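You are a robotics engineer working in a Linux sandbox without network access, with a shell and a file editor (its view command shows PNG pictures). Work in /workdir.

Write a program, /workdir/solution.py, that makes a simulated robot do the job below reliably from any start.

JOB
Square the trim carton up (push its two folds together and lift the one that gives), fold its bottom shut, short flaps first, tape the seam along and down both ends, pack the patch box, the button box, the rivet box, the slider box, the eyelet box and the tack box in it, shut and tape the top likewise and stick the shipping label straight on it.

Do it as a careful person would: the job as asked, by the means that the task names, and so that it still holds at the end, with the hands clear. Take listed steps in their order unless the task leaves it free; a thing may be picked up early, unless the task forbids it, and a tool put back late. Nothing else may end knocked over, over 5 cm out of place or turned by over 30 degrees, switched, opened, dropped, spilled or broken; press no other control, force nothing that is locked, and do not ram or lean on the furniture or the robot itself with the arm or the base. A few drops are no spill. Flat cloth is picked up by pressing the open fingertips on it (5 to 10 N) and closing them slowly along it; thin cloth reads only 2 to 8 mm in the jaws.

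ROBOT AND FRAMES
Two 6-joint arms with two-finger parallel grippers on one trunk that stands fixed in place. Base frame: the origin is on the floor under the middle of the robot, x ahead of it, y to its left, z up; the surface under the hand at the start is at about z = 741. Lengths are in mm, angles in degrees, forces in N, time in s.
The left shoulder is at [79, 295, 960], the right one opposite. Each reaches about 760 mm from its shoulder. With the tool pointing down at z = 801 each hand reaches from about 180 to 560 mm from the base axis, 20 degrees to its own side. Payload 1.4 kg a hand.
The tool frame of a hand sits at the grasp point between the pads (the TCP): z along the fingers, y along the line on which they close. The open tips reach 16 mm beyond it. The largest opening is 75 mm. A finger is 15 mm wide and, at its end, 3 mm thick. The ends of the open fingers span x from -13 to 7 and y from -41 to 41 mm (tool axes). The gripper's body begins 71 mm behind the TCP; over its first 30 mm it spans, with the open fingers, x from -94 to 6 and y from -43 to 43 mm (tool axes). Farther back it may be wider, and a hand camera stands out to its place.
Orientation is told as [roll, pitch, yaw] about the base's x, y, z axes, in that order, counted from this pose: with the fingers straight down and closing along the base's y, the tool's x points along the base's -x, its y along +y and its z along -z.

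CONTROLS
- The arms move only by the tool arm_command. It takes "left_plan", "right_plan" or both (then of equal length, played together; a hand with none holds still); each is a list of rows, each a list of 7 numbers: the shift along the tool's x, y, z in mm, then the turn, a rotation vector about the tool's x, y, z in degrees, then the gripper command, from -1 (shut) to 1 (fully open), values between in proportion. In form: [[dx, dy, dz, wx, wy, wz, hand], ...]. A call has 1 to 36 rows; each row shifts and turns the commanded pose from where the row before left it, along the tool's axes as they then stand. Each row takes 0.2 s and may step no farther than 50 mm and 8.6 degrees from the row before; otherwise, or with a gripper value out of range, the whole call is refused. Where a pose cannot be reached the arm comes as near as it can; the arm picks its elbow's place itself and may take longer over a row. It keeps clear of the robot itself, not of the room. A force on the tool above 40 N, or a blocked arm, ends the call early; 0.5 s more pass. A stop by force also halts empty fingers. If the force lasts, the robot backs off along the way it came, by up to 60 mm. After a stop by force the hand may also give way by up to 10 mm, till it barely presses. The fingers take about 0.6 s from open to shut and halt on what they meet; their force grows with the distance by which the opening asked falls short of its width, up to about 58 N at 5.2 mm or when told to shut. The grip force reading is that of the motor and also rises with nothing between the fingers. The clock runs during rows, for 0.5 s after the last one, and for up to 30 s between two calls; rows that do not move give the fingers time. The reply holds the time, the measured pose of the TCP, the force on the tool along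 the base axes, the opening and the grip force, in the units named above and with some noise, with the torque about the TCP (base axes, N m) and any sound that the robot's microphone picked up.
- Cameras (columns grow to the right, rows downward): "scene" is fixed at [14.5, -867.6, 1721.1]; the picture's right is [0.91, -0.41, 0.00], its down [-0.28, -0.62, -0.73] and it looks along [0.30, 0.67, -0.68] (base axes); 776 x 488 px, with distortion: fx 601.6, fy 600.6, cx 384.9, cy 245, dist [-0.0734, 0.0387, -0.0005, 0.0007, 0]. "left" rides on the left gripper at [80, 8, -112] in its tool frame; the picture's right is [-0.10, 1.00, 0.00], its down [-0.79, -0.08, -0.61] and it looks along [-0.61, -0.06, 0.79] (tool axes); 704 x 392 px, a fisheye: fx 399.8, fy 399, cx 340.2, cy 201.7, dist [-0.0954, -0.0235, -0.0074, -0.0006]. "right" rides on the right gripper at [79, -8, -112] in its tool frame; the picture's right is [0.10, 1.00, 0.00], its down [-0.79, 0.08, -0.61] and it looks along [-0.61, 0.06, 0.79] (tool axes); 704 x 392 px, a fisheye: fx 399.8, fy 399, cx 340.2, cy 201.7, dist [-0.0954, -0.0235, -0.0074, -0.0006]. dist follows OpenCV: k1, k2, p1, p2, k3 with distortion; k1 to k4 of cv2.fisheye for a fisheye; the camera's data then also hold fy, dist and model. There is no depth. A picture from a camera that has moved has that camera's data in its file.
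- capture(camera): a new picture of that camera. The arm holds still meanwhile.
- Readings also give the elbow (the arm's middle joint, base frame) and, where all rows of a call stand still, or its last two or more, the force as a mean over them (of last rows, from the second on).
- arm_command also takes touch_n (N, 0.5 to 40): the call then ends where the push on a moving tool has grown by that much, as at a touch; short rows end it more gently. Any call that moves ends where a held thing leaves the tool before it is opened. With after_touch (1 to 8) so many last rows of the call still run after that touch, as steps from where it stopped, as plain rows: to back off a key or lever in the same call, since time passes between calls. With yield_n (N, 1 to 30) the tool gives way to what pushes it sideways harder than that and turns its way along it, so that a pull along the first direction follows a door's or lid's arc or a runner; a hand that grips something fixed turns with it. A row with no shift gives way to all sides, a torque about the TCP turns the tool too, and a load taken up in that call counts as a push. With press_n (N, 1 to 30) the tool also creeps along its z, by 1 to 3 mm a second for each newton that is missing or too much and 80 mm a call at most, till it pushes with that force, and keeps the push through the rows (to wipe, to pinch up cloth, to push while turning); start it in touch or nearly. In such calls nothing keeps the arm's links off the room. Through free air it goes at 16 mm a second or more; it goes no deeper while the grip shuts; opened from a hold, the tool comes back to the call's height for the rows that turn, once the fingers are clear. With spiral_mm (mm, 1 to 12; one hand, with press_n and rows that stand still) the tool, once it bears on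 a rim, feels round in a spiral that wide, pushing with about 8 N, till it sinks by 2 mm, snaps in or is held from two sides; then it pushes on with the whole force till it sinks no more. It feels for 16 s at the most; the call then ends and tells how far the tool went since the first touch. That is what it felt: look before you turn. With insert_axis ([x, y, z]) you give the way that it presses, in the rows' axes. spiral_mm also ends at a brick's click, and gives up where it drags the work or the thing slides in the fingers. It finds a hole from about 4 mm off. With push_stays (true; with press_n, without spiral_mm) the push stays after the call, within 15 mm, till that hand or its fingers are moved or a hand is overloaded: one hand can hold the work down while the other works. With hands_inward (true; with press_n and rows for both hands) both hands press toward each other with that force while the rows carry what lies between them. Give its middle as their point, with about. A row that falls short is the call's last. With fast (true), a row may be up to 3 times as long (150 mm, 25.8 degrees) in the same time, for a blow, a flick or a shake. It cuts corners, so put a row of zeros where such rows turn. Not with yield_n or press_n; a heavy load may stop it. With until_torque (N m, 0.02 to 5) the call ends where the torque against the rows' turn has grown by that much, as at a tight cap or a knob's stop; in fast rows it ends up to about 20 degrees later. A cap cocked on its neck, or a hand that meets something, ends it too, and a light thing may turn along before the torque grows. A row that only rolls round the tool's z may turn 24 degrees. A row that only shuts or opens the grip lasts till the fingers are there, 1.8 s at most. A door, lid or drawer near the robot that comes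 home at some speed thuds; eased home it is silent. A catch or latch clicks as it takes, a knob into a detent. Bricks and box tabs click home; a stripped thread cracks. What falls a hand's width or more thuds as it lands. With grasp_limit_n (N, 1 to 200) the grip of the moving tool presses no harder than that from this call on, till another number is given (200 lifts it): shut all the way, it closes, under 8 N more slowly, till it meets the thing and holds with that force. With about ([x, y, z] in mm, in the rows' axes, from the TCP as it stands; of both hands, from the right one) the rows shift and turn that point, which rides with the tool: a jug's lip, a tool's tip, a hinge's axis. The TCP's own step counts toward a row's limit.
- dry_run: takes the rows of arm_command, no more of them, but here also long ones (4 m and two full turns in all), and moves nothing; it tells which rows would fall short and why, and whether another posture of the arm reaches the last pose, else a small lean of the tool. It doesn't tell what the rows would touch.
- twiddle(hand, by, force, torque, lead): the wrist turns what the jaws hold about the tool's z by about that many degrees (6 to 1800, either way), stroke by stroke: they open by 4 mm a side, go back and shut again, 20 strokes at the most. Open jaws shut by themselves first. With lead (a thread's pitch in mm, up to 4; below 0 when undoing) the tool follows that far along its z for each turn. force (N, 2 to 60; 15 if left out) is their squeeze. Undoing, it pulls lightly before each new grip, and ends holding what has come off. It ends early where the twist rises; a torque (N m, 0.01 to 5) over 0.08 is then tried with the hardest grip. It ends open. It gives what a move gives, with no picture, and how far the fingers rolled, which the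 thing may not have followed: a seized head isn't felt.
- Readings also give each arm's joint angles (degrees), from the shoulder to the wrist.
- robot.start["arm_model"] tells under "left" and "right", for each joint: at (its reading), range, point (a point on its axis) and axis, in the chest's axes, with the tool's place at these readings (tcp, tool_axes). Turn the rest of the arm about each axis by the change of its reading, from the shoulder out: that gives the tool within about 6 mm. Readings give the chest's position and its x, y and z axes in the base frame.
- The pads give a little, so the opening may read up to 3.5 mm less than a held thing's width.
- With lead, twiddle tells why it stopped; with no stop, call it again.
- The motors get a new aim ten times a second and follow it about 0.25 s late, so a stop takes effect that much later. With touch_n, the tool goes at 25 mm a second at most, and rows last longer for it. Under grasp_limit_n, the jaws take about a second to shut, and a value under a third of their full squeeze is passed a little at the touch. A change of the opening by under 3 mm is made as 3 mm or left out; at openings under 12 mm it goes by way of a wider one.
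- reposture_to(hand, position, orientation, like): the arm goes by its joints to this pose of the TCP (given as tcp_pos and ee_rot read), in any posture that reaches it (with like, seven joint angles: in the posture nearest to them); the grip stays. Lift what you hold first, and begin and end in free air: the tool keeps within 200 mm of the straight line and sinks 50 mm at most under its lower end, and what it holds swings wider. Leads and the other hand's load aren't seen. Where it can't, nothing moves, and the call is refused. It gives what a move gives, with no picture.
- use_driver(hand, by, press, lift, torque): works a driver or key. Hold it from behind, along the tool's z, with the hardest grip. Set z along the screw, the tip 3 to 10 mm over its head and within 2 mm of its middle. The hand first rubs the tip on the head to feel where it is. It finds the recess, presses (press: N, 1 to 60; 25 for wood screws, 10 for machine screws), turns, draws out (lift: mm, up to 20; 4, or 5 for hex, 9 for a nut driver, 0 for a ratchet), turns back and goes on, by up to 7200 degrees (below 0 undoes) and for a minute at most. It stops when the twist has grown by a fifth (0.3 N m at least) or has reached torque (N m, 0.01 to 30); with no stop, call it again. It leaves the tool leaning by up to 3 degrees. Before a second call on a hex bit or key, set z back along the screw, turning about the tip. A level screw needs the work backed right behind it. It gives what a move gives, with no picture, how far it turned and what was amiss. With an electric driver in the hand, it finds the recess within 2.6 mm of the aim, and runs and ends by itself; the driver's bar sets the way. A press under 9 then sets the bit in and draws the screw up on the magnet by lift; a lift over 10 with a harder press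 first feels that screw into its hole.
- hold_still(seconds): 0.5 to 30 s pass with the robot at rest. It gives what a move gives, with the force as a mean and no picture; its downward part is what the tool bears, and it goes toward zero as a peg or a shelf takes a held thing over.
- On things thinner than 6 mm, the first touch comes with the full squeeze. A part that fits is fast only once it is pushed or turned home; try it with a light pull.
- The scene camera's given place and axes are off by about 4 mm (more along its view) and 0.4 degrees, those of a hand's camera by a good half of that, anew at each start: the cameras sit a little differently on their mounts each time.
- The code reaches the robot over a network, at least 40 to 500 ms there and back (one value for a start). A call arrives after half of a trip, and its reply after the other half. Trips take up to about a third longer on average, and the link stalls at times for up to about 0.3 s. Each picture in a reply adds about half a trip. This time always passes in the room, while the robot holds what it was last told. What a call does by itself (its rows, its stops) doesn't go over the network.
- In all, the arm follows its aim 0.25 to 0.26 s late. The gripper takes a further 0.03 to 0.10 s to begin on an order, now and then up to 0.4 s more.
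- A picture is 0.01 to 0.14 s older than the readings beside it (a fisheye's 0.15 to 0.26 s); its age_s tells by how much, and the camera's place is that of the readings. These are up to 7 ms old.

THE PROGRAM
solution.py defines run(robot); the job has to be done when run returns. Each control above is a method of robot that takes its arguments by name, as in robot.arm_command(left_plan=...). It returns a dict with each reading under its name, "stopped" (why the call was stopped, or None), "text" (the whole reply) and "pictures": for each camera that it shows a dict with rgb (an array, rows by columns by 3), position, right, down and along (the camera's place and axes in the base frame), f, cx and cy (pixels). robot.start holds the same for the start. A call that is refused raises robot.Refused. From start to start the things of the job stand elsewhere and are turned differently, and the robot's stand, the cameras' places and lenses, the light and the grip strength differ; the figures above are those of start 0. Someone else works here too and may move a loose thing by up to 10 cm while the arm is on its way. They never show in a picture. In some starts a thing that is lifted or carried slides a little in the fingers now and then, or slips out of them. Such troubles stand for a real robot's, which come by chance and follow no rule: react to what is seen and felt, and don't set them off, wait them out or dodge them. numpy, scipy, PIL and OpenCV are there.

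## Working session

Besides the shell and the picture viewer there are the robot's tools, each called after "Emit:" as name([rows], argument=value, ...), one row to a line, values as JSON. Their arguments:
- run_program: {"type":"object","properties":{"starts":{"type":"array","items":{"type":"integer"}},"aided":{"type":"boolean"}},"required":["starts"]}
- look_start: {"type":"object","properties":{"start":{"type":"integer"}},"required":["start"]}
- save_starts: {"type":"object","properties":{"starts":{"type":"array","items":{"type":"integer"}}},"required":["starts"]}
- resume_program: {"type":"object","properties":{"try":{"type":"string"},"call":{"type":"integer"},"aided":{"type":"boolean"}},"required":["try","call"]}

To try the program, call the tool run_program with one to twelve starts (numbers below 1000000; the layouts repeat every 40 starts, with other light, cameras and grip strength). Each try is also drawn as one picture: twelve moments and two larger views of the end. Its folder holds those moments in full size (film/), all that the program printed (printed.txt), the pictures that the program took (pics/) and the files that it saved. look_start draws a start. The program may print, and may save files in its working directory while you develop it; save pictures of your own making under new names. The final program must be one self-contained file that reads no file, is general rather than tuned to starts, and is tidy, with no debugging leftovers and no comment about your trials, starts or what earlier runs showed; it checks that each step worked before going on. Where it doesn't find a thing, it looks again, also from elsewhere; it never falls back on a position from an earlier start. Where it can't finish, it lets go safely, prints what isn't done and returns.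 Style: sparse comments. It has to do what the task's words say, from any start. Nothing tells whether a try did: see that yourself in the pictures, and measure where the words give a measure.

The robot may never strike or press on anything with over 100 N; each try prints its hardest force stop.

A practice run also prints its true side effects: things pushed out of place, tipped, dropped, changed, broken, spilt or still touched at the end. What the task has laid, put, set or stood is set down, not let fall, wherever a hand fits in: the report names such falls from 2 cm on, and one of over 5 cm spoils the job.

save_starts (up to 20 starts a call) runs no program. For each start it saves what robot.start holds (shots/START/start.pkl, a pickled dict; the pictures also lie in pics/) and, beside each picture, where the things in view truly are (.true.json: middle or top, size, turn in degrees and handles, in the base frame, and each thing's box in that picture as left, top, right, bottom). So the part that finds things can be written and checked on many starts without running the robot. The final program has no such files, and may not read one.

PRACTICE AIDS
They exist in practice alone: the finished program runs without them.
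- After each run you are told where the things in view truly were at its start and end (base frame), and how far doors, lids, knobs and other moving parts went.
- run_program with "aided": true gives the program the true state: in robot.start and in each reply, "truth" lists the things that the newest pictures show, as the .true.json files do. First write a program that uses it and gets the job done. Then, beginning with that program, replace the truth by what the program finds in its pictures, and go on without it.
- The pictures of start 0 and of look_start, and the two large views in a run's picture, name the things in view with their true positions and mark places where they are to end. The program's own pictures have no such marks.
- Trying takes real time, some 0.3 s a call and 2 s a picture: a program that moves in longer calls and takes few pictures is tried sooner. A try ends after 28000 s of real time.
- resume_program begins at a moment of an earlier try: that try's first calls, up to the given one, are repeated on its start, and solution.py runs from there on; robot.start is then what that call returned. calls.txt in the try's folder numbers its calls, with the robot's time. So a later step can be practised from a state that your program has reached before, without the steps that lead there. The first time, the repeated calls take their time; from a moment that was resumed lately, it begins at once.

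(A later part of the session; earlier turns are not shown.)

```bash
cd /workdir && diff old/src_096/g_tape.py src/g_tape.py; diff <(sed -n '/^class Taping/,$p' old/src_096/e_grips.py) <(sed -n '/^class Taping/,$p' src/e_grips.py); python3 - <<'E'
exec(open('/workdir/tmp/lib.py').read())
k,vs,a=load(path('101:102:315','carton'))
T=seen(vs)
for n,t in T.items():
    if 'gun' in n or 'tape' in n: print(n,t)
E
sed -n '260,272p' runs/101_start102/calls.txt | cut -c1-150; grep -ln "true_gun\|def spy_gun" *.py tmp/*.py
```

```text
260 510.8 s arm_command
261 512.5 s arm_command
262 514.8 s arm_command
263 517.5 s arm_command
264 522.2 s arm_command
265 530.2 s arm_command
266 531.2 s arm_command
267 533.5 s arm_command
268 534.8 s arm_command
269 536.4 s arm_command
270 538.0 s arm_command
271 539.3 s arm_command
272 540.4 s arm_command
```

```bash
cd /workdir && python3 - <<'E'
exec(open('/workdir/tmp/lib.py').read())
k,vs,a=load(path('101:102:257','gun'))
T=seen(vs)
for n,t in T.items():
    if 'gun' in n or 'tape' in n: print(n,t)
E
sed -n '/^def mkjob/,/^def play/p' devlib.py | cut -c1-220; sed -n '/^def play/,/^def /p' devlib.py | cut -c1-200; sed -n '/^def gun_shape/,/^def fit_gun/p' src/d_see.py
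```

```text
red tape gun {'name': 'red tape gun', 'centre': [367.0, -499.0, 769.0], 'size': [307.0, 125.0, 58.0], 'yaw': 44.0, 'tilt': 0, 'foot_top_z': [740.0, 798.0], 'handles': [[312.0, -577.0, 769.0]]}
def mkjob(robot):
    r = Rec(robot); job = r.job = Job(r); a = job.arms
    if r.mock: robot.a, robot.rec = a, r
    if RESUME:
        a.sent = {s: (np.array(v[0]), np.array(v[1])) for s, v in RESUME["cmd"].items()}; a.grip = RESUME["grip"]
        thaw(job, RESUME["job"])
        a.correct(a.error)
    return job
def play(job, first, last=99):
def play(job, first, last=99):
    for k, (what, step) in enumerate(steps(job)):
        if first <= k <= last:
            t = _time.time()
            try: trouble = carry_out(job, step)
            except Exception as e:
                if REC.mock: raise
                print("CRASH #%d" % REC.n, repr(e), where(e)); return False
            if trouble:
                print("FAILED #%d %s: %s" % (REC.n, what, trouble)); return False
            REC.write(step=k)
            print("== %d %s: call %d, t=%.0f (real %.0f)" % (k, what, REC.n, job.arms.last["time_s"], _time.time() - t))
    return True
def where(e):
def gun_shape(origin, R, spacing=6):
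    handle = block(origin + R @ V(-60, 0, 1), (65, 10.3, 12), R)
    shape = Shape(origin, R, spacing, faces(handle))
    for sheet in faces(handle):
        shape.fill(sheet, "red", 0.4)
        shape.outline(sheet, 0.7)
    hub = origin + R @ HUB
    spokes = np.array([R @ V(cos(a), sin(a), 0) for a in np.arange(0, 360, 1.3 * spacing)])
    for radius, paint, weight in ((18, "red", 0.2), (31, "red", 0.4), (35.5, None, 1), (46, "tape", 0.4), (52.5, None, 0.7)):
        shape.dots(hub + spokes * radius, paint, weight, np.cross(EZ, spokes))
    return shape


def fit_gun(view, guess):
```

```bash
cd /workdir && cat > t4.py <<'E'
def spy(job, what):
    if REC.mock: return
    a = job.arms; C = job.carton
    vs = [a.picture(s) for s in ("right", "scene")]; dump("note", vs, what)
    t = REC.cur.get("red tape gun"); K = true_carton(REC.cur, C)
    p, R = a.pose("right"); o, G = p + R @ job.gun_held[0], R @ job.gun_held[1]
    if t and K:
        h = (V(*t["handles"][0]) - K.top()) @ K.R; c = (V(*t["centre"]) - K.top()) @ K.R
        print("   true handle", I(h), "centre", I(c), "yaw", t["yaw"], "tilt", t["tilt"], t["foot_top_z"], "| model handle", I((o + G @ V(-65, 0, 0) - C.top()) @ C.R), "G", I(G.T @ C.R * 100), "|", show(K), "|", show(C))
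def run(robot):
    job = mkjob(robot); arms = job.arms
    plan = Taping(arms, job.carton, job.gun_held)
    arms.go(right=[plan.gun(-175, 25, -3), plan.gun(-175, -43, -3)], step=15)
    plan.roll((-155, -49, -3), (-138, -49, -3, 2), (-136, -49, -3, 5), level=True)
    spy(job, "pressed")
    plan.roll((-136, -39, -3, 5, 1), (-136, -28, -3, 5, 1), level=True)
    spy(job, "pressed")
    plan.roll((-136, -14, -2, 5, 1), (-136, -6, -1, 1.5, 1), (-135, 10, 1, 1, 0), (-122, 13, 3, 1, -2), (-110, 12, 4, 1, -7), (-80, 12, 6, 1, -8), (-48, 12, 7, 1, -10))
    spy(job, "on top")
E
NOMOCK=1 python3 mk.py t4.py 101_start102 266
```

```text
resume 101_start102 266
```

Emit:
resume_program(try="101_start102", call=266, aided=true)

```text
start 102: the program ran to its end; ended at 553 s after 19 calls; force stops 0; side effects: tc carton back bottom is still touched; tc carton front bottom is still touched; tc gun is still touched; picture: runs/102_start102/film.png
truly, at the start (base frame, mm): trim carton middle [351.0, 40.0, 743.0], turned -108.0 degrees; patch box middle [509.0, 376.0, 758.0], turned -151.0 degrees; trim carton inside top [309.0, 54.0, 829.0], turned -108.0 degrees; button box middle [219.0, 426.0, 757.0], turned -101.0 degrees; rivet box middle [273.0, 282.0, 755.0], turned -153.0 degrees; slider box middle [375.0, 470.0, 755.0], turned 63.0 degrees; eyelet box middle [475.0, 259.0, 754.0], turned -130.0 degrees; tack box middle [391.0, 335.0, 754.0], turned -129.0 degrees; shipping label middle [442.0, -306.0, 815.0], turned -90.0 degrees; trim carton front bottom flap middle [262.0, 69.0, 743.0], turned to 0.0 degrees (shut 90.0, open 0.0); trim carton left bottom flap middle [276.0, 101.0, 750.0], turned to 0.0 degrees (shut 90.0, open 0.0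); trim carton left wall middle [362.0, 74.0, 750.0], turned to 2.0 degrees (shut 90.0, open 0.0); trim carton back bottom flap middle [210.0, -93.0, 753.0], turned to 0.0 degrees (shut 90.0, open 0.0); trim carton back wall middle [299.0, -122.0, 753.0], turned to 178.0 degrees (shut 90.0, open 0.0); trim carton right bottom flap middle [203.0, -128.0, 746.0], turned to -0.0 degrees (shut 90.0, open 0.0); trim carton right wall middle [288.0, -155.0, 746.0], turned to 2.0 degrees (shut 90.0, open 0.0)
truly, at the end (base frame, mm): trim carton middle [362.0, -128.0, 877.0], turned -38.0 degrees; patch box middle [509.0, 376.0, 758.0], turned -151.0 degrees; trim carton inside top [415.0, -60.0, 922.0], turned -38.0 degrees; button box middle [219.0, 426.0, 757.0], turned -101.0 degrees; rivet box middle [314.0, 560.0, 755.0], turned -15.0 degrees; slider box middle [375.0, 470.0, 755.0], turned 63.0 degrees; eyelet box middle [313.0, 380.0, 754.0], turned -180.0 degrees; tack box middle [414.0, 380.0, 754.0], turned -180.0 degrees; shipping label middle [442.0, -306.0, 815.0], turned -90.0 degrees; trim carton left bottom flap middle [354.0, -14.0, 919.0], turned to 96.6 degrees (shut 90.0, open 0.0); trim carton front bottom flap middle [388.0, -94.0, 928.0], turned to 90.4 degrees (shut 90.0, open 0.0); trim carton back bottom flap middle [447.0, -29.0, 928.0], turned to 90.5 degrees (shut 90.0, open 0.0); trim carton left wall middle [322.0, 13.0, 877.0], turned to 87.8 degrees (shut 90.0, open 0.0); red tape gun middle [488.0, -103.0, 1089.0], turned -13.0 degrees; trim carton back wall middle [473.0, 5.0, 877.0], turned to 92.3 degrees (shut 90.0, open 0.0); trim carton right bottom flap middle [481.0, -109.0, 918.0], turned to 97.6 degrees (shut 90.0, open 0.0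)
truly, parts that move: trim carton front bottom flap turns from 90 (shut) to 0 (open) degrees: 0 at the start, -1.4 to 90.4 on the way, 90.4 at the end; trim carton left bottom flap turns from 90 (shut) to 0 (open) degrees: 0 at the start, 0 to 165.1 on the way, 96.6 at the end; trim carton left wall turns from 90 (shut) to 0 (open) degrees: 2 at the start, 2 to 135 on the way, 87.8 at the end; trim carton back bottom flap turns from 90 (shut) to 0 (open) degrees: 0 at the start, -1.5 to 90.5 on the way, 90.5 at the end; trim carton back wall turns from 90 (shut) to 0 (open) degrees: 178 at the start, 45 to 178 on the way, 92.3 at the end; trim carton right bottom flap turns from 90 (shut) to 0 (open) degrees: -0 at the start, -0 to 160.7 on the way, 97.6 at the end; trim carton right wall turns from 90 (shut) to 0 (open) degrees: 2 at the start, 2 to 135 on the way, 87.7 at the end; trim carton back top flap turns from 90 (shut) to 0 (open) degrees: 0 at the start, -0.1 to 1.5 on the way, 1.5 at the end
```

```bash
cd /workdir && cat runs/102_start102/log.txt | cut -c1-260; ls runs/102_start102/*.pkl; python3 - <<'E'
exec(open('/workdir/tmp/lib.py').read())
ims=[]
for f in sorted(glob.glob('/workdir/runs/102_start102/see_*_note.pkl')):
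    k,vs,a=load(f); ims.append(vs[0].rgb[0:260,130:560])
    v=vs[1]; c=v.project(V(420,-60,930)[None])[0].astype(int); ims.append(cv2.resize(v.rgb[c[1]-60:c[1]+44,c[0]-80:c[0]+92],None,fx=2.5,fy=2.5,interpolation=cv2.INTER_CUBIC))
save('/workdir/tmp/m.png',ims[0::2]+ims[1::2],3,0.8)
E
```

```text
#268 roll (-155, -49, -3) at -153,4,-55 F 0,0,0 w 21.9 lean -4
#269 roll (-138, -49, -3, 2) at -137,4,-52 F 2,0,0 w 21.9 lean -5
#270 roll (-136, -49, -3, 5) at -140,4,-51 F 5,-1,-1 w 21.9 lean -4
   true handle -184,1,184 centre -196,-6,90 yaw 92.0 tilt 94 [860.0, 1178.0] | model handle -194,2,184 G 8,1,-100,-100,1,-8,1,100,1 | C 418,-61,877 yaw 52 up 0,0,100 sh 88 fl 90,97,90,98|0,0,0,0 | C 419,-60,878 yaw 52 up 0,0,100 sh 88 fl 90,102,90,103|0,0,0,0
#273 roll (-136, -39, -3, 5, 1) at -139,4,-40 F 5,-1,1 w 21.9 lean -4
#274 roll (-136, -28, -3, 5, 1) at -139,0,-22 F 5,-1,-1 w 21.9 lean -4
   true handle -181,-2,214 centre -193,-9,120 yaw 83.0 tilt 94 [891.0, 1207.0] | model handle -190,0,213 G 6,0,-100,-100,1,-6,1,100,1 | C 418,-61,877 yaw 52 up 0,0,100 sh 88 fl 90,97,90,98|0,0,0,0 | C 419,-60,878 yaw 52 up 0,0,100 sh 88 fl 90,102,90,103|0,0,0,
#277 roll (-136, -14, -2, 5, 1) at -139,-1,-16 F 5,-1,0 w 21.9 lean -3
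#278 roll (-136, -6, -1, 1.5, 1) at -134,-7,-6 F 1,0,1 w 21.9 lean -2
#279 roll (-135, 10, 1, 1, 0) at -126,-4,5 F 1,1,1 w 21.9 lean -1
#280 roll (-122, 13, 3, 1, -2) at -104,3,10 F 0,0,-2 w 21.9 lean -0
#281 roll (-110, 12, 4, 1, -7) at -98,4,10 F 1,-1,-8 w 21.9 lean 1
#282 roll (-80, 12, 6, 1, -8) at -75,0,10 F 1,0,-8 w 21.9 lean 4
#283 roll (-48, 12, 7, 1, -10) at -48,0,11 F 1,0,-10 w 21.9 lean 7
   true handle -51,-5,250 centre -81,-10,160 yaw -13.0 tilt 94 [927.0, 1251.0] | model handle -57,-4,252 G -11,2,-99,-99,0,11,0,100,2 | C 418,-61,877 yaw 52 up 0,0,100 sh 88 fl 90,97,90,98|0,0,0,0 | C 419,-60,878 yaw 52 up 0,0,100 sh 88 fl 90,102,90,103|0,0,0,
runs/102_start102/see_272_note.pkl
runs/102_start102/see_276_note.pkl
runs/102_start102/see_285_note.pkl
```

View /workdir/tmp/m.png

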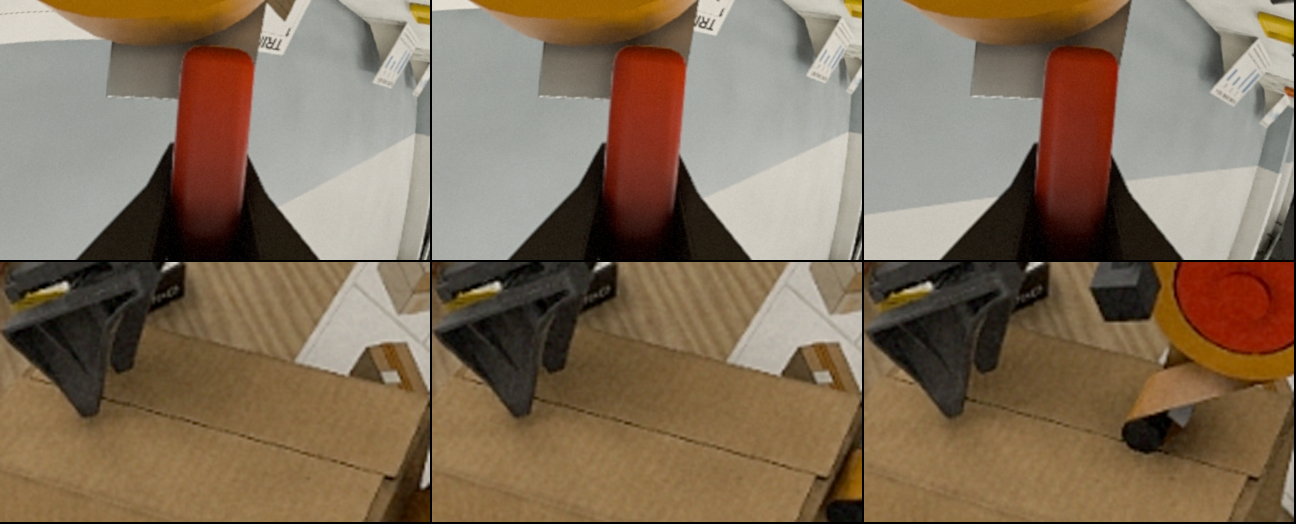

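```bash
cd /workdir && sed -n '/^class Shape/,/^def carton_shape/p' src/d_see.py; sed -n '/^def fit_gun/,/^def /p' src/d_see.py; grep -n "^def in_hand" -A12 src/*.py | cut -d- -f3- 
```

```text
class Shape:
    """What a thing should look like: points on its edges, points of a known paint, and the sheets that hide them."""

    def __init__(self, centre, R, spacing, sheets=(), source=None):
        self.centre, self.R, self.spacing, self.sheets, self.source = V(*centre), R, spacing, list(sheets), source
        self.rows = np.zeros((0, 8))

    def row(self, length):
        n = max(1, round(length / self.spacing))
        return (np.arange(n) + 0.5) / n * 2 - 1

    def dots(self, points, paint, weight=1.0, along=(0, 0, 0)):
        """Points of a paint, or with none, points on an edge that runs along."""
        rows = np.column_stack([points, np.broadcast_to(along, points.shape), np.tile([LAYER.get(paint, -1), weight], (len(points), 1))])
        self.rows = np.vstack([self.rows, rows])

    def outline(self, sheet, weight=1.0, paint=None):
        centre, R, half = sheet
        for i, way in itertools.product((0, 1), (1, -1)):
            self.dots(centre + R[:, i] * half[i] * way + np.outer(self.row(2 * half[1 - i]), R[:, 1 - i] * half[1 - i]), paint, weight, R[:, 1 - i])

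    def fill(self, sheet, paint, weight=1.0, wider=1.5):
        centre, R, half = sheet
        grid = np.array(list(itertools.product(*(self.row(2 * h / wider) * h for h in half[:2]))))
        self.dots(centre + grid @ R[:, :2].T, paint, weight)

    def moved(self, shift, angle):
        T, centre = rz(angle), self.centre + shift
        out = Shape(centre, T @ self.R, self.spacing, [(centre + T @ (c - self.centre), T @ R, half) for c, R, half in self.sheets], self.source)
        out.rows = np.column_stack([centre + (self.rows[:, :3] - self.centre) @ T.T, self.rows[:, 3:6] @ T.T, self.rows[:, 6:]])
        return out

    def probes(self, view):
        """The points that a picture can show, with the map to look each up in, and its weight."""
        rows = self.rows[~hidden(view.p, self.rows[:, :3], self.sheets)] if self.sheets else self.rows
        uv = view.project(rows[:, :3])
        du, dv = (view.project(rows[:, :3] + rows[:, 3:6]) - uv).T
        edge, angle, weights = rows[:, 6] < 0, np.arctan2(dv, du), rows[:, 7].copy()
        # Points that crowd in the picture, as on edges that fall on each other, count as one.
        places = np.column_stack([uv / 10, np.cos(2 * angle) * 2 * edge, np.sin(2 * angle) * 2 * edge])
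        for layer in np.unique(rows[:, 6]):
            alike = rows[:, 6] == layer
            weights[alike] /= np.maximum(1 - cdist(places[alike], places[alike]), 0).sum(1)
        return rows[:, :3], np.where(edge, np.round(angle / math.pi * BINS) % BINS, rows[:, 6]), weights

    def scores(self, views, level=1, shifts=((0, 0, 0),), turns=(0,)):
        """The evidence for the shape, turned about the upright (rows) and shifted (columns)."""
        total = np.zeros((len(turns), len(shifts)))
        for view in views:
            points, layers, weights = self.probes(view)
            moves = np.float32(shifts @ view.R)[:, None]
            for k, angle in enumerate(turns if len(points) else ()):
                local = np.float32(((points - self.centre) @ rz(angle).T + self.centre - view.p) @ view.R)
                total[k] += evidence(view, level, local + moves, layers) @ weights
        return total

    def support(self, views):
        """The mean evidence for the edges in sight, that for the paints, and the share of all points that is in sight."""
        rows = [(evidence(view, 1, ((points - view.p) @ view.R)[None], layers)[0], layers >= BINS, weights,
                 evidence(view, 1, ((points - view.p) @ view.R)[None], LAYER["any"])[0] > 0.5)
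                for view in views for points, layers, weights in [self.probes(view)]]
        found, paint, weights, seen = map(np.concatenate, zip(*rows))
        return *(found[k] @ weights[k] / (np.abs(weights[k]).sum() + 1e-9) for k in (seen & ~paint, seen & paint)), seen.sum() / len(self.rows)

    def settled(self, views, steps):
        """The score and the shape after small level moves toward more evidence; steps of over 2 mm go by the coarse maps."""
        shape, radius = self, np.linalg.norm(self.rows[:, :2] - self.centre[:2], axis=1).mean()
        for step in steps:
            shifts, turns = square(2, 1) * step, np.arange(-2, 3) * step * 45 / radius
            scores = shape.scores(views, int(step <= 2), shifts, turns)
            i, j = np.unravel_index(scores.argmax(), scores.shape)
            shape = shape.moved(shifts[j], turns[i])
        return scores.max(), shape


def square(reach, step):
    steps = np.arange(-(reach // step), reach // step + 1) * step
    return np.array([(x, y, 0) for x in steps for y in steps], float)


def best(pairs):
    return max(pairs, key=lambda pair: pair[0])[1]


def locate(shapes, views, shifts, turns, count=6, steps=(2.5, 1.5, 0.7)):
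    """Of several shapes, the one that fits best, moved to where it does."""
    peaks = []
    for shape in shapes:
        scores = shape.scores(views, 0, shifts, turns)
        top = scores.max(0)
        for _ in range(count):
            k = top.argmax()
            peaks.append((top[k], shape, shifts[k], turns[scores[:, k].argmax()]))
            top = np.where(np.linalg.norm(shifts - shifts[k], axis=1) < shape.spacing, -np.inf, top)
    peaks.sort(key=lambda peak: -peak[0])
    return best(shape.moved(shift, angle).settled(views, steps) for _, shape, shift, angle in peaks[:count])


def close_up(shapes, view, reach, turns):
    """Like locate, in one near picture; the thing's height is left free, as the hand's own may be a little off."""
    ray = unit(shapes[0].centre - view.p)
    shape = locate([shape.moved(ray * far, 0) for shape in shapes for far in (-9, 0, 9)], [view], square(reach, 2.5), turns, 6, (2.1, 1))
    return best(shape.moved(ray * far, 0).settled([view], (1, 0.5)) for far in np.arange(-6, 7, 1.5))


def sure(shape, views, edges, paint, share=0.15):
    """Whether the pictures bear a fitted shape out."""
    found = shape.support(views)
    note("   support %s" % I(V(*found) * 100))
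    return found[0] > edges and found[1] > paint and found[2] > share


def showing(views, point, screens=()):
    """The pictures that show a point, the nearest first."""
    views = [view for view in views if evidence(view, 0, ((point - view.p) @ view.R)[None, None], LAYER["any"]) > 0.3]
    return sorted((view for view in views if not screens or not hidden(view.p, point[None], screens)), key=lambda view: norm(view.p - point))


# ---------------------------------------------------------------- seeing the carton

def tape_band(carton, way=1, length=LONG):
    return block(carton.centre + carton.end * way * (HINGE[0] + 1.2), (length, 24, 0), carton.R)


def carton_shape(carton, spacing=8):
def fit_gun(view, guess):
    shape = locate([gun_shape(guess[0], rz(yaw) @ guess[1]) for yaw in (-12, 0, 12)], [view], square(27, 3), (-4, 0, 4), 6, (2.1, 1, 0.5))
    return (shape.centre, shape.R) if sure(shape, [view], 0.18, 0.12, 0.1) else None


def gun_about(views, spot):
src/e_grips.py:55:def in_hand(hand, centre, R):
    return hand[1].T @ (centre - hand[0]), hand[1].T @ R


def gun_grip(gun, flip):
    """Flip 1 has the camera over the handle's end; flip -1, the grip for taping, has it over the roll."""
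    origin, G = gun
    tilt = 25 if flip > 0 else 20
    fingers, closing = V(sin(tilt), 0, -cos(tilt)), EY * flip
    return origin + G @ V(-35, 0, -6), G @ np.column_stack([np.cross(closing, fingers), closing, fingers])


def gun_spheres(held):
```

```bash
cd /workdir && cat tmp/st.py | head -30; python3 - <<'E'
exec(open('/workdir/tmp/lib.py').read())
k,vs,a=load('/workdir/runs/102_start102/see_272_note.pkl'); k,v2,a=load(path('101:102:259','gun'))
save('/workdir/tmp/m.png',[vs[0].rgb,v2[0].rgb],2,0.7)
E
```

```text
from lib import *
import base64
def states(run): return {x['n']:x for x in map(json.loads,open('/workdir/runs/%s/state.txt'%run))}
class R_: pass
def jobat(run,n):
    x=states(run)[n]; r=R_(); r.start=pickle.load(open('/workdir/shots/0/start.pkl','rb')); r.start.update(x['last']); job=Job(r); a=job.arms
    fixed={k:a.room[k] for k in ('fixed','table')}
    d,a.error,a.weight,a.load,a.room,a.slack,a.holds,a.gain=pickle.loads(base64.b64decode(x['job'])); a.room.update(fixed)
    for k,(cls,v) in d.items():
        if cls: o=object.__new__(globals()[cls]); o.__dict__.update(v); v=o
        setattr(job,k,v)
    a.sent={s:(np.array(v[0]),np.array(v[1])) for s,v in x['cmd'].items()}; a.grip=x['grip']; a.correct(a.error); return job
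def nearest(a,s,q,groups=None,top=3):
    P,r=a.spheres(s,q); n=len(P); nl=len(a.load[s]); nf=n-15-nl-17; out=[]
    lab=lambda k:"finger" if k<nf else "body" if k<nf+12 else "wrist" if k<nf+14 else "cam" if k<nf+17 else "load" if k<n-15 else "arm%d"%(k-n+15)
    for g,B in a.room.items():
        if groups and g not in groups: continue
        for j,(c,T,h) in enumerate(B):
            d=(np.linalg.norm(np.maximum(np.abs((P-c)@T)-h,0),axis=1)-r)[:-2]; k=d.argmin(); out.append((int(d[k]),'%s%d-%s@%s'%(g,j,lab(k),I(P[k]))))
    return sorted(out)[:top]
```

View /workdir/tmp/m.png

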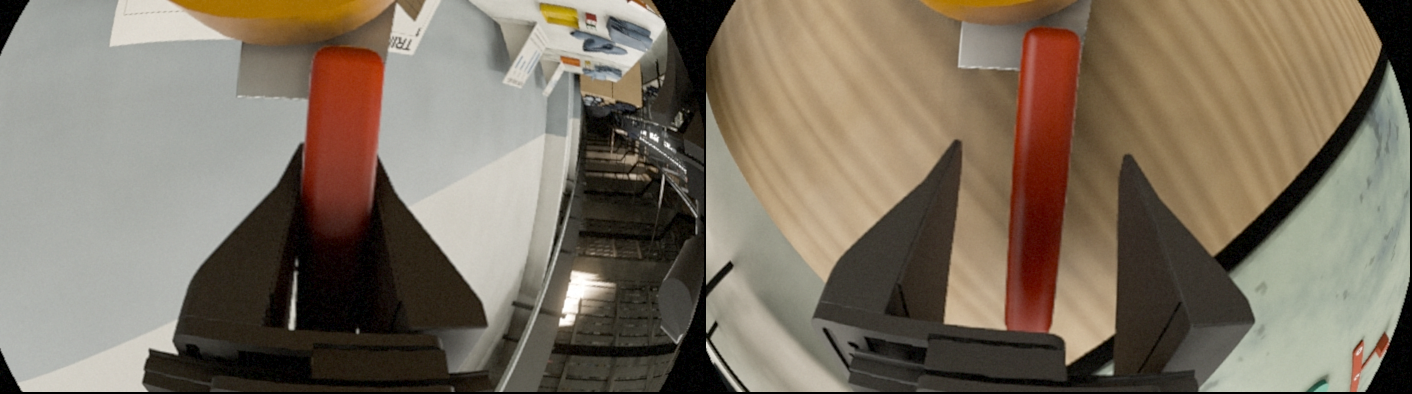

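```bash
cd /workdir && python3 - <<'E'
exec(open('/workdir/tmp/lib.py').read())
out=[]
for f in sorted(glob.glob('/workdir/runs/*/see_*_note.pkl')):
    try: kind, vs, args = pickle.load(open(f,'rb'))
    except Exception as e: continue
    if args and args[0]=='over the seam': out.append((name(f),vs[0].get('side')))
print(out)
E
```

```text
[]
```

```bash
cd /workdir && cat > t4.py <<'E'
def spy(job, what):
    if REC.mock: return
    a = job.arms; C = job.carton
    vs = [a.picture(s) for s in ("right", "left", "scene")]; dump("held", vs, what, C, job.gun_held, a.pose("right"))
    t = REC.cur.get("red tape gun"); K = true_carton(REC.cur, C)
    p, R = a.pose("right"); o, G = p + R @ job.gun_held[0], R @ job.gun_held[1]
    if t and K:
        h = (V(*t["handles"][0]) - K.top()) @ K.R; c = (V(*t["centre"]) - K.top()) @ K.R
        print("   true handle", I(h), "centre", I(c), "yaw", t["yaw"], "tilt", t["tilt"], t["foot_top_z"], "| model handle", I((o + G @ V(-65, 0, 0) - C.top()) @ C.R), "G", I(G.T @ C.R * 100))
def run(robot):
    job = mkjob(robot); arms = job.arms
    spy(job, "over")
E
NOMOCK=1 python3 mk.py t4.py 101_start102 266
```

```text
resume 101_start102 266
```

Emit:
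resume_program(try="101_start102", call=266, aided=true)

```text
start 102: the program ran to its end; ended at 532 s after 3 calls; force stops 0; side effects: tc carton back bottom is still touched; tc carton front bottom is still touched; tc gun is still touched; picture: runs/103_start102/film.png
truly, at the start (base frame, mm): trim carton middle [351.0, 40.0, 743.0], turned -108.0 degrees; patch box middle [509.0, 376.0, 758.0], turned -151.0 degrees; trim carton inside top [309.0, 54.0, 829.0], turned -108.0 degrees; button box middle [219.0, 426.0, 757.0], turned -101.0 degrees; rivet box middle [273.0, 282.0, 755.0], turned -153.0 degrees; slider box middle [375.0, 470.0, 755.0], turned 63.0 degrees; eyelet box middle [475.0, 259.0, 754.0], turned -130.0 degrees; tack box middle [391.0, 335.0, 754.0], turned -129.0 degrees; shipping label middle [442.0, -306.0, 815.0], turned -90.0 degrees; trim carton front bottom flap middle [262.0, 69.0, 743.0], turned to 0.0 degrees (shut 90.0, open 0.0); trim carton left bottom flap middle [276.0, 101.0, 750.0], turned to 0.0 degrees (shut 90.0, open 0.0); trim carton left wall middle [362.0, 74.0, 750.0], turned to 2.0 degrees (shut 90.0, open 0.0); trim carton back bottom flap middle [210.0, -93.0, 753.0], turned to 0.0 degrees (shut 90.0, open 0.0); trim carton back wall middle [299.0, -122.0, 753.0], turned to 178.0 degrees (shut 90.0, open 0.0); trim carton right bottom flap middle [203.0, -128.0, 746.0], turned to -0.0 degrees (shut 90.0, open 0.0); trim carton right wall middle [288.0, -155.0, 746.0], turned to 2.0 degrees (shut 90.0, open 0.0)
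truly, at the end (base frame, mm): trim carton middle [362.0, -128.0, 877.0], turned -38.0 degrees; patch box middle [509.0, 376.0, 758.0], turned -151.0 degrees; trim carton inside top [415.0, -59.0, 922.0], turned -38.0 degrees; rivet box middle [314.0, 560.0, 755.0], turned -15.0 degrees; slider box middle [375.0, 470.0, 755.0], turned 63.0 degrees; eyelet box middle [313.0, 380.0, 754.0], turned -180.0 degrees; tack box middle [414.0, 380.0, 754.0], turned -180.0 degrees; shipping label middle [442.0, -306.0, 815.0], turned -90.0 degrees; trim carton left bottom flap middle [355.0, -14.0, 919.0], turned to 96.6 degrees (shut 90.0, open 0.0); trim carton front bottom flap middle [388.0, -94.0, 928.0], turned to 90.4 degrees (shut 90.0, open 0.0); trim carton back bottom flap middle [447.0, -29.0, 928.0], turned to 90.4 degrees (shut 90.0, open 0.0); trim carton left wall middle [322.0, 14.0, 877.0], turned to 87.7 degrees (shut 90.0, open 0.0); red tape gun middle [578.0, -178.0, 1098.0], turned 87.0 degrees; trim carton back wall middle [474.0, 5.0, 877.0], turned to 92.3 degrees (shut 90.0, open 0.0); trim carton right bottom flap middle [481.0, -109.0, 918.0], turned to 97.6 degrees (shut 90.0, open 0.0); trim carton left top flap middle [322.0, 14.0, 788.0], turned to 0.0 degrees (shut 90.0, open 0.0)
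truly, parts that move: trim carton front bottom flap turns from 90 (shut) to 0 (open) degrees: 0 at the start, 0 to 90.4 on the way, 90.4 at the end; trim carton left bottom flap turns from 90 (shut) to 0 (open) degrees: 0 at the start, 0 to 96.6 on the way, 96.6 at the end; trim carton left wall turns from 90 (shut) to 0 (open) degrees: 2 at the start, 2 to 87.7 on the way, 87.7 at the end; trim carton back bottom flap turns from 90 (shut) to 0 (open) degrees: 0 at the start, 0 to 90.4 on the way, 90.4 at the end; trim carton back wall turns from 90 (shut) to 0 (open) degrees: 178 at the start, 92.3 to 178 on the way, 92.3 at the end; trim carton right bottom flap turns from 90 (shut) to 0 (open) degrees: -0 at the start, -0 to 97.6 on the way, 97.6 at the end; trim carton right wall turns from 90 (shut) to 0 (open) degrees: 2 at the start, 2 to 2 on the way, 2 at the end; trim carton left top flap turns from 90 (shut) to 0 (open) degrees: 0 at the start, 0 to 0 on the way, 0 at the end
```

```bash
cd /workdir && cat runs/103_start102/log.txt | cut -c1-260; cat > tmp/vh.py <<'E'
exec(open('/workdir/tmp/lib.py').read())
ims=[]
for f in sys.argv[1:]:
    k,vs,(what,C,held,pose)=load(f); o,G=pose[0]+pose[1]@held[0],pose[1]@held[1]
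    for v in vs[:2]:
        im=(255*(v.rgb/255.)**.7).astype(np.uint8).copy()
        sh=gun_shape(o,G)
        for u in v.project(sh.rows[sh.rows[:,6]<0,:3]): cv2.circle(im,tuple(int(x) for x in np.round(u)),1,(0,255,255),-1)
        for z in (-25,25):
            P=[o+G@(ROLLER+V(13*cos(a),13*sin(a),z)) for a in range(0,361,30)]; draw(v,im,list(zip(P,P[1:])))
        ims.append(im)
save('/workdir/tmp/m.png',ims,2)
E
python3 tmp/vh.py runs/103_start102/see_*held.pkl
```

```text
   true handle -185,1,263 centre -198,-6,169 yaw 87.0 tilt 94 [940.0, 1257.0] | model handle -192,0,261 G 7,1,-100,-100,1,-7,1,100,1
```

View /workdir/tmp/m.png

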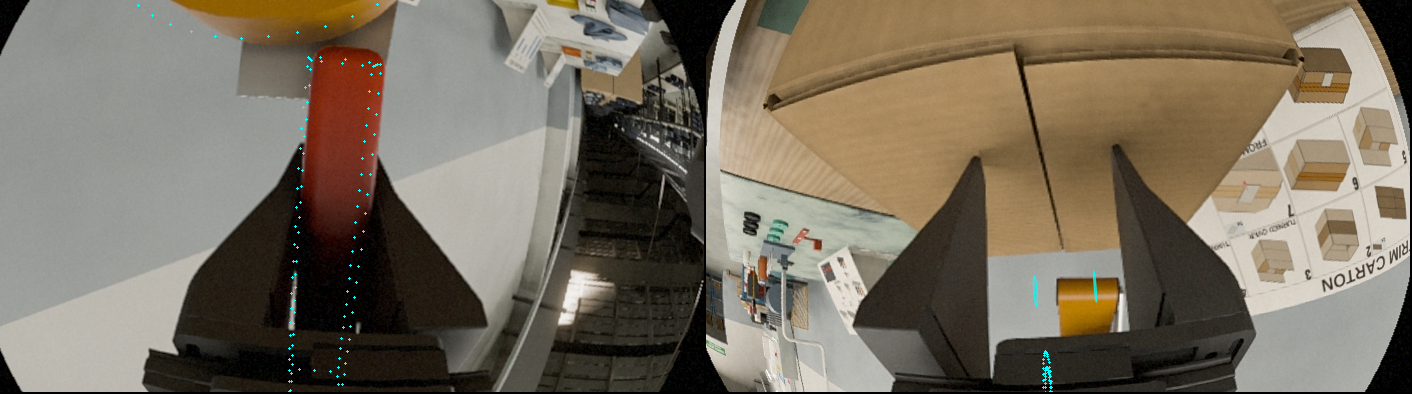

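```bash
cd /workdir && sed -n '1,/^class Shape/p' src/d_see.py; sed -n '/^def bare_end/,/^def /p' src/d_see.py; grep -n "^def holding" -A5 src/*.py | cut -d- -f3-; grep -n "^def turn" -A3 src/a_math.py
```

```text
# ---------------------------------------------------------------- seeing

WOOD = V(150, 113, 72)
BINS = 12
# Hue, saturation and value ranges, in pictures that are balanced on the table's wood.
PAINTS = {"card": ((23, 39), (0.38, 2), (0, 2)), "wood": ((23, 39), (0.36, 0.68), (0.22, 2)), "tape": ((28, 38), (0.76, 2), (0.2, 2)),
          "white": ((-99, 399), (-1, 0.3), (0.5, 2)), "grey": ((-99, 399), (-1, 0.3), (0, 0.42)), "black": ((-99, 399), (-1, 0.7), (-1, 0.21)),
          "red": ((-15, 16), (0.5, 2), (0.1, 2)), "orange": ((18, 29), (0.74, 2), (0.15, 2)), "yellow": ((37, 54), (0.7, 2), (0.15, 2)),
          "green": ((62, 142), (0.33, 2), (0.08, 0.7)), "blue": ((186, 240), (0.3, 2), (0.05, 2)), "any": ((-99, 399), (-1, 2), (-1, 9))}
LAYER = {name: BINS + i for i, name in enumerate(PAINTS)}
BOX_PAINT = dict(zip(BOXES, ("black", "blue", "orange", "red", "green", "yellow")))


def hsv(rgb):
    h, s, v = np.moveaxis(cv2.cvtColor(np.float32(rgb / 255), cv2.COLOR_RGB2HSV), -1, 0)
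    return (h + 40) % 360 - 40, s, v


def white_balance(views):
    pixels = np.vstack([view.rgb[::4, ::4][finger_mask(view)[::4, ::4] > 0] for view in views])
    h, s, v = hsv(pixels[None])
    return WOOD / np.median(pixels[((h > 18) & (h < 48) & (s > 0.28) & (s < 0.72) & (v > 0.2))[0]], 0)


def blur(image, sigma):
    return cv2.GaussianBlur(image, (0, 0), sigma)


def edge_maps(rgb):
    """For each direction, how much a step or a dark line stands out from the texture around it."""
    light = blur(np.log(np.float32(rgb) + 14), 0.9)
    gy, gx = np.gradient(light, axis=(0, 1))
    (yy, _), (xy, xx) = map(np.gradient, np.gradient(blur(light.mean(2), 1.3)))
    y, x = np.mgrid[-5:6, -5:6]
    for angle in np.arange(BINS) * 180 / BINS:
        c, s = cos(angle), sin(angle)
        line = np.maximum(1 - np.abs(y * c - x * s), 0) * (np.hypot(x, y) < 5.7)
        line = np.float32(line / line.sum())
        step = cv2.filter2D(gy * c - gx * s, -1, line)
        ridge = cv2.filter2D(xx * s * s - 2 * xy * s * c + yy * c * c, -1, line)
        response = np.maximum(np.sqrt((step * step) @ np.full(3, 1 / 3, np.float32)), 3 * ridge)
        yield response / (response + 0.006 + 1.5 * cv2.blur(np.minimum(response, 0.03), (21, 21)))


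def atlases(view):
    """A picture's edge and colour maps, coarse (at half size) and fine; 128 stands for no evidence."""
    rgb = view.rgb * np.float32(view.gain)
    clear = cv2.erode(finger_mask(view), np.ones((3, 3)), borderValue=0)
    for *centre, radius in view.robot:
        ahead = (centre - view.p) @ view.R[:, 2]
        if ahead > radius:
            cv2.circle(clear, view.project(centre).astype(int).tolist(), int(1.2 * view.f[0] * radius / norm(centre - view.p)), 0, -1)
    coarse, fine = (np.empty((BINS + len(PAINTS), *clear[::k, ::k].shape), np.uint8) for k in (2, 1))

    def keep(layer, *maps):
        rough, fine[layer] = (128 + 127 * np.clip(values, -1, 1) * clear for values in maps)
        coarse[layer] = rough[::2, ::2]

    for layer, edges in enumerate(edge_maps(rgb)):
        spread = blur(cv2.dilate(edges, np.ones((5, 5))), 2)
        keep(layer, 2 * (spread - cv2.blur(spread, (31, 31))), 2 * (blur(cv2.dilate(edges, np.ones((3, 3))), 1) - cv2.blur(edges, (21, 21))) - 0.25)
    channels = hsv(blur(rgb, 0.7))
    for name, ranges in PAINTS.items():
        within = [np.minimum(x - low, high - x) / soft for x, (low, high), soft in zip(channels, ranges, (3, 0.07, 0.05))]
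        # Card looks like the table, so its colour can only speak against it.
        paint = np.clip(np.min(within, 0), -1, int(name != "card"))
        keep(LAYER[name], blur(paint, 2), paint)
    return coarse, fine


def evidence(view, level, local, layers):
    """What a picture's maps hold, from -1 to 1, at points given in the camera's frame."""
    if not hasattr(view, "maps"):
        view.maps = atlases(view)
    _, h, w = view.maps[level].shape
    u, v = np.moveaxis(view.local(local).astype(np.float32) / (2 - level), -1, 0)
    v = np.where((v >= 0) & (v <= h - 1) & (local[..., 2] > 0), v + np.float32(layers * h), np.float32(-9))
    return (cv2.remap(view.maps[level].reshape(-1, w), u, v, cv2.INTER_LINEAR, borderValue=128) - np.float32(128)) / 127


def hidden(eye, points, sheets):
    """Which points lie behind one of some flat rectangles."""
    centre, R, half = (np.array(a) for a in zip(*sheets))
    start, ends = np.einsum("bi,bij->bj", eye - centre, R)[:, None], (points - centre[:, None]) @ R
    share = start[..., 2:] / (start[..., 2:] - ends[..., 2:] + 1e-9)
    inside = (np.abs(start + (ends - start) * share)[..., :2] < half[:, None, :2] + 1).all(2)
    return (inside & (start[..., 2] * ends[..., 2] < 0) & (np.abs(ends[..., 2]) > 1)).any(0)


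def faces(box):
    centre, R, half = box
    return [block(centre + R[:, i] * half[i] * way, np.roll(half, 2 - i) * V(1, 1, 0), np.roll(R, 2 - i, 1)) for i in range(3) for way in (1, -1)]


class Shape:
def bare_end(view, carton, out):
    """The share of an end wall's middle that is seen to lack tape, which is richer in colour than the card beside it."""
    points = np.array([[carton.top() + out * (LONG + BOARD) - EZ * down + carton.across * aside for aside in (-42, -12, -5, 5, 12, 42)]
                       for down in (23, 30, 37, 44)])
    rich = hsv(view.sample(points, blur(view.rgb, 1.5)) * view.gain)[1]
    seen = (evidence(view, 1, (points - view.p) @ view.R, LAYER["any"]) > 0.5).all(1)
    note("   support %s" % I(100 * (np.median(rich[:, 1:-1], 1) - rich[:, [0, -1]].min(1)) * seen))
    return (np.median(rich[:, 1:-1], 1) - rich[:, [0, -1]].min(1) < 0.1)[seen].sum() / max(1, seen.sum())


def find_flat_carton(views):
src/e_grips.py:49:def holding(held, centre, R):
    """The hand's pose that brings a thing, given in the hand's frame, to a place."""
    H = R @ held[1].T
    return centre - H @ held[0], H


51:def turn(axis, deg):
52-    return Rot.from_rotvec(unit(axis) * math.radians(deg)).as_matrix()
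53-
54-
```

```bash
cd /workdir && sed -n '/    def picture/,/    def [a-z_]*(/p' src/b_arms.py; sed -n '/^def gun_spheres/,/^def /p' src/e_grips.py; grep -n "gun_held" src/*.py | cut -c1-140; grep -n "fit_gun\|bare_end" stubs.py; sed -n '/^def finger_mask/,/^def /p' src/*.py
```

```text
    def picture(self, camera):
        reply = self.robot.capture(camera=camera)
        self.last = {**self.last, **reply}
        cam = Cam(reply["pictures"][camera])
        if camera in SIDES:
            p, R = self.reading(camera)
            cam.side, cam.joints, cam.gain = camera, self.q(camera) - self.error[camera][:6], self.gain.get(camera)
            cam.mount = R.T @ (cam.p - p), R.T @ cam.R
            cam.p, cam.R = camera_pose(self.nominal[camera], cam, self.error[camera])
        cam.robot = np.vstack([np.column_stack(self.spheres(s, self.q(s))) for s in SIDES if s != camera])
        return cam

    def gaze(self, s, eye, at, spin=0):
def gun_spheres(held):
    S = np.array([(x, 0, 0, 15) for x in range(-125, 0, 24)] + [(169, -24, z, 12) for z in (-17, 0, 17)]
                 + [(61 + 30 * cos(t), 32 + 30 * sin(t), z, 22) for t in range(0, 360, 60) for z in (-9, 9)]
                 + [(125, -10, z, 14) for z in (-16, 16)], float)
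    return np.column_stack([S[:, :3] @ held[1].T + held[0], S[:, 3]])


def label_grip(label, side, pitch, off=0, up=0):
src/f_job.py:33:        self.carton = self.table = self.label = self.gun = self.gun_home = self.gun_held = None
src/g_tape.py:36:        self.gun, self.gun_home, self.gun_held, self.taken_at["right"] = gun, self.gun_home or gun, in_hand(pose, *gun), po
src/g_tape.py:37:        arms.holds["right"], arms.load["right"] = arms.width("right"), gun_spheres(self.gun_held)
src/g_tape.py:38:        arms.weight["right"] = 4.4, self.gun_held[0] + self.gun_held[1] @ V(45, 15, 0)
src/g_tape.py:46:        pose = holding(self.gun_held, *gun)
src/g_tape.py:149:            plan, self.strips = Taping(self.arms, self.carton, self.gun_held), self.strips + 1
24:def fit_gun(view, guess): return guess
30:def bare_end(*a): return False
def finger_mask(cam):
    """True where a hand camera sees past its own fingers, open or shut."""
    mask = np.hypot(*(np.mgrid[:cam.h, :cam.w][::-1] - cam.c[:, None, None])) < 0.86 * cam.f[0]
    mask = mask.astype(np.uint8)
    outline = [(90, 392), (90, 300), (225, 135), (275, 135), (275, 310), (415, 310), (415, 125), (470, 125), (615, 295), (615, 392)]
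    return cv2.fillPoly(mask, [np.array(outline)], 0)


def keypoints(cam):
```

```bash
cd /workdir && cat > tmp/vh.py <<'E'
exec(open('/workdir/tmp/lib.py').read())
ims=[]
for f in sys.argv[1:]:
    k,vs,(what,C,held,pose)=load(f); o,G=pose[0]+pose[1]@held[0],pose[1]@held[1]
    v=vs[1]
    im=cv2.resize((255*(v.rgb/255.)**.7).astype(np.uint8),None,fx=2,fy=2)
    for z in (-24,24):
        P=[o+G@(ROLLER+V(13*cos(a),13*sin(a),z)) for a in range(0,361,30)]; draw(v,im,list(zip(P,P[1:])),sc=2)
    draw(v,im,edges_of(block(C.top(),(LONG,SHORT,0),C.R))+[(C.top()-C.seam*LONG,C.top()+C.seam*LONG)],sc=2)
    print(I((v.p-C.top())@C.R))
    ims.append(im[40:700,80:1260])
save('/workdir/tmp/m.png',ims,1)
E
python3 tmp/vh.py runs/103_start102/see_*held.pkl
```

```text
193,-9,71
```

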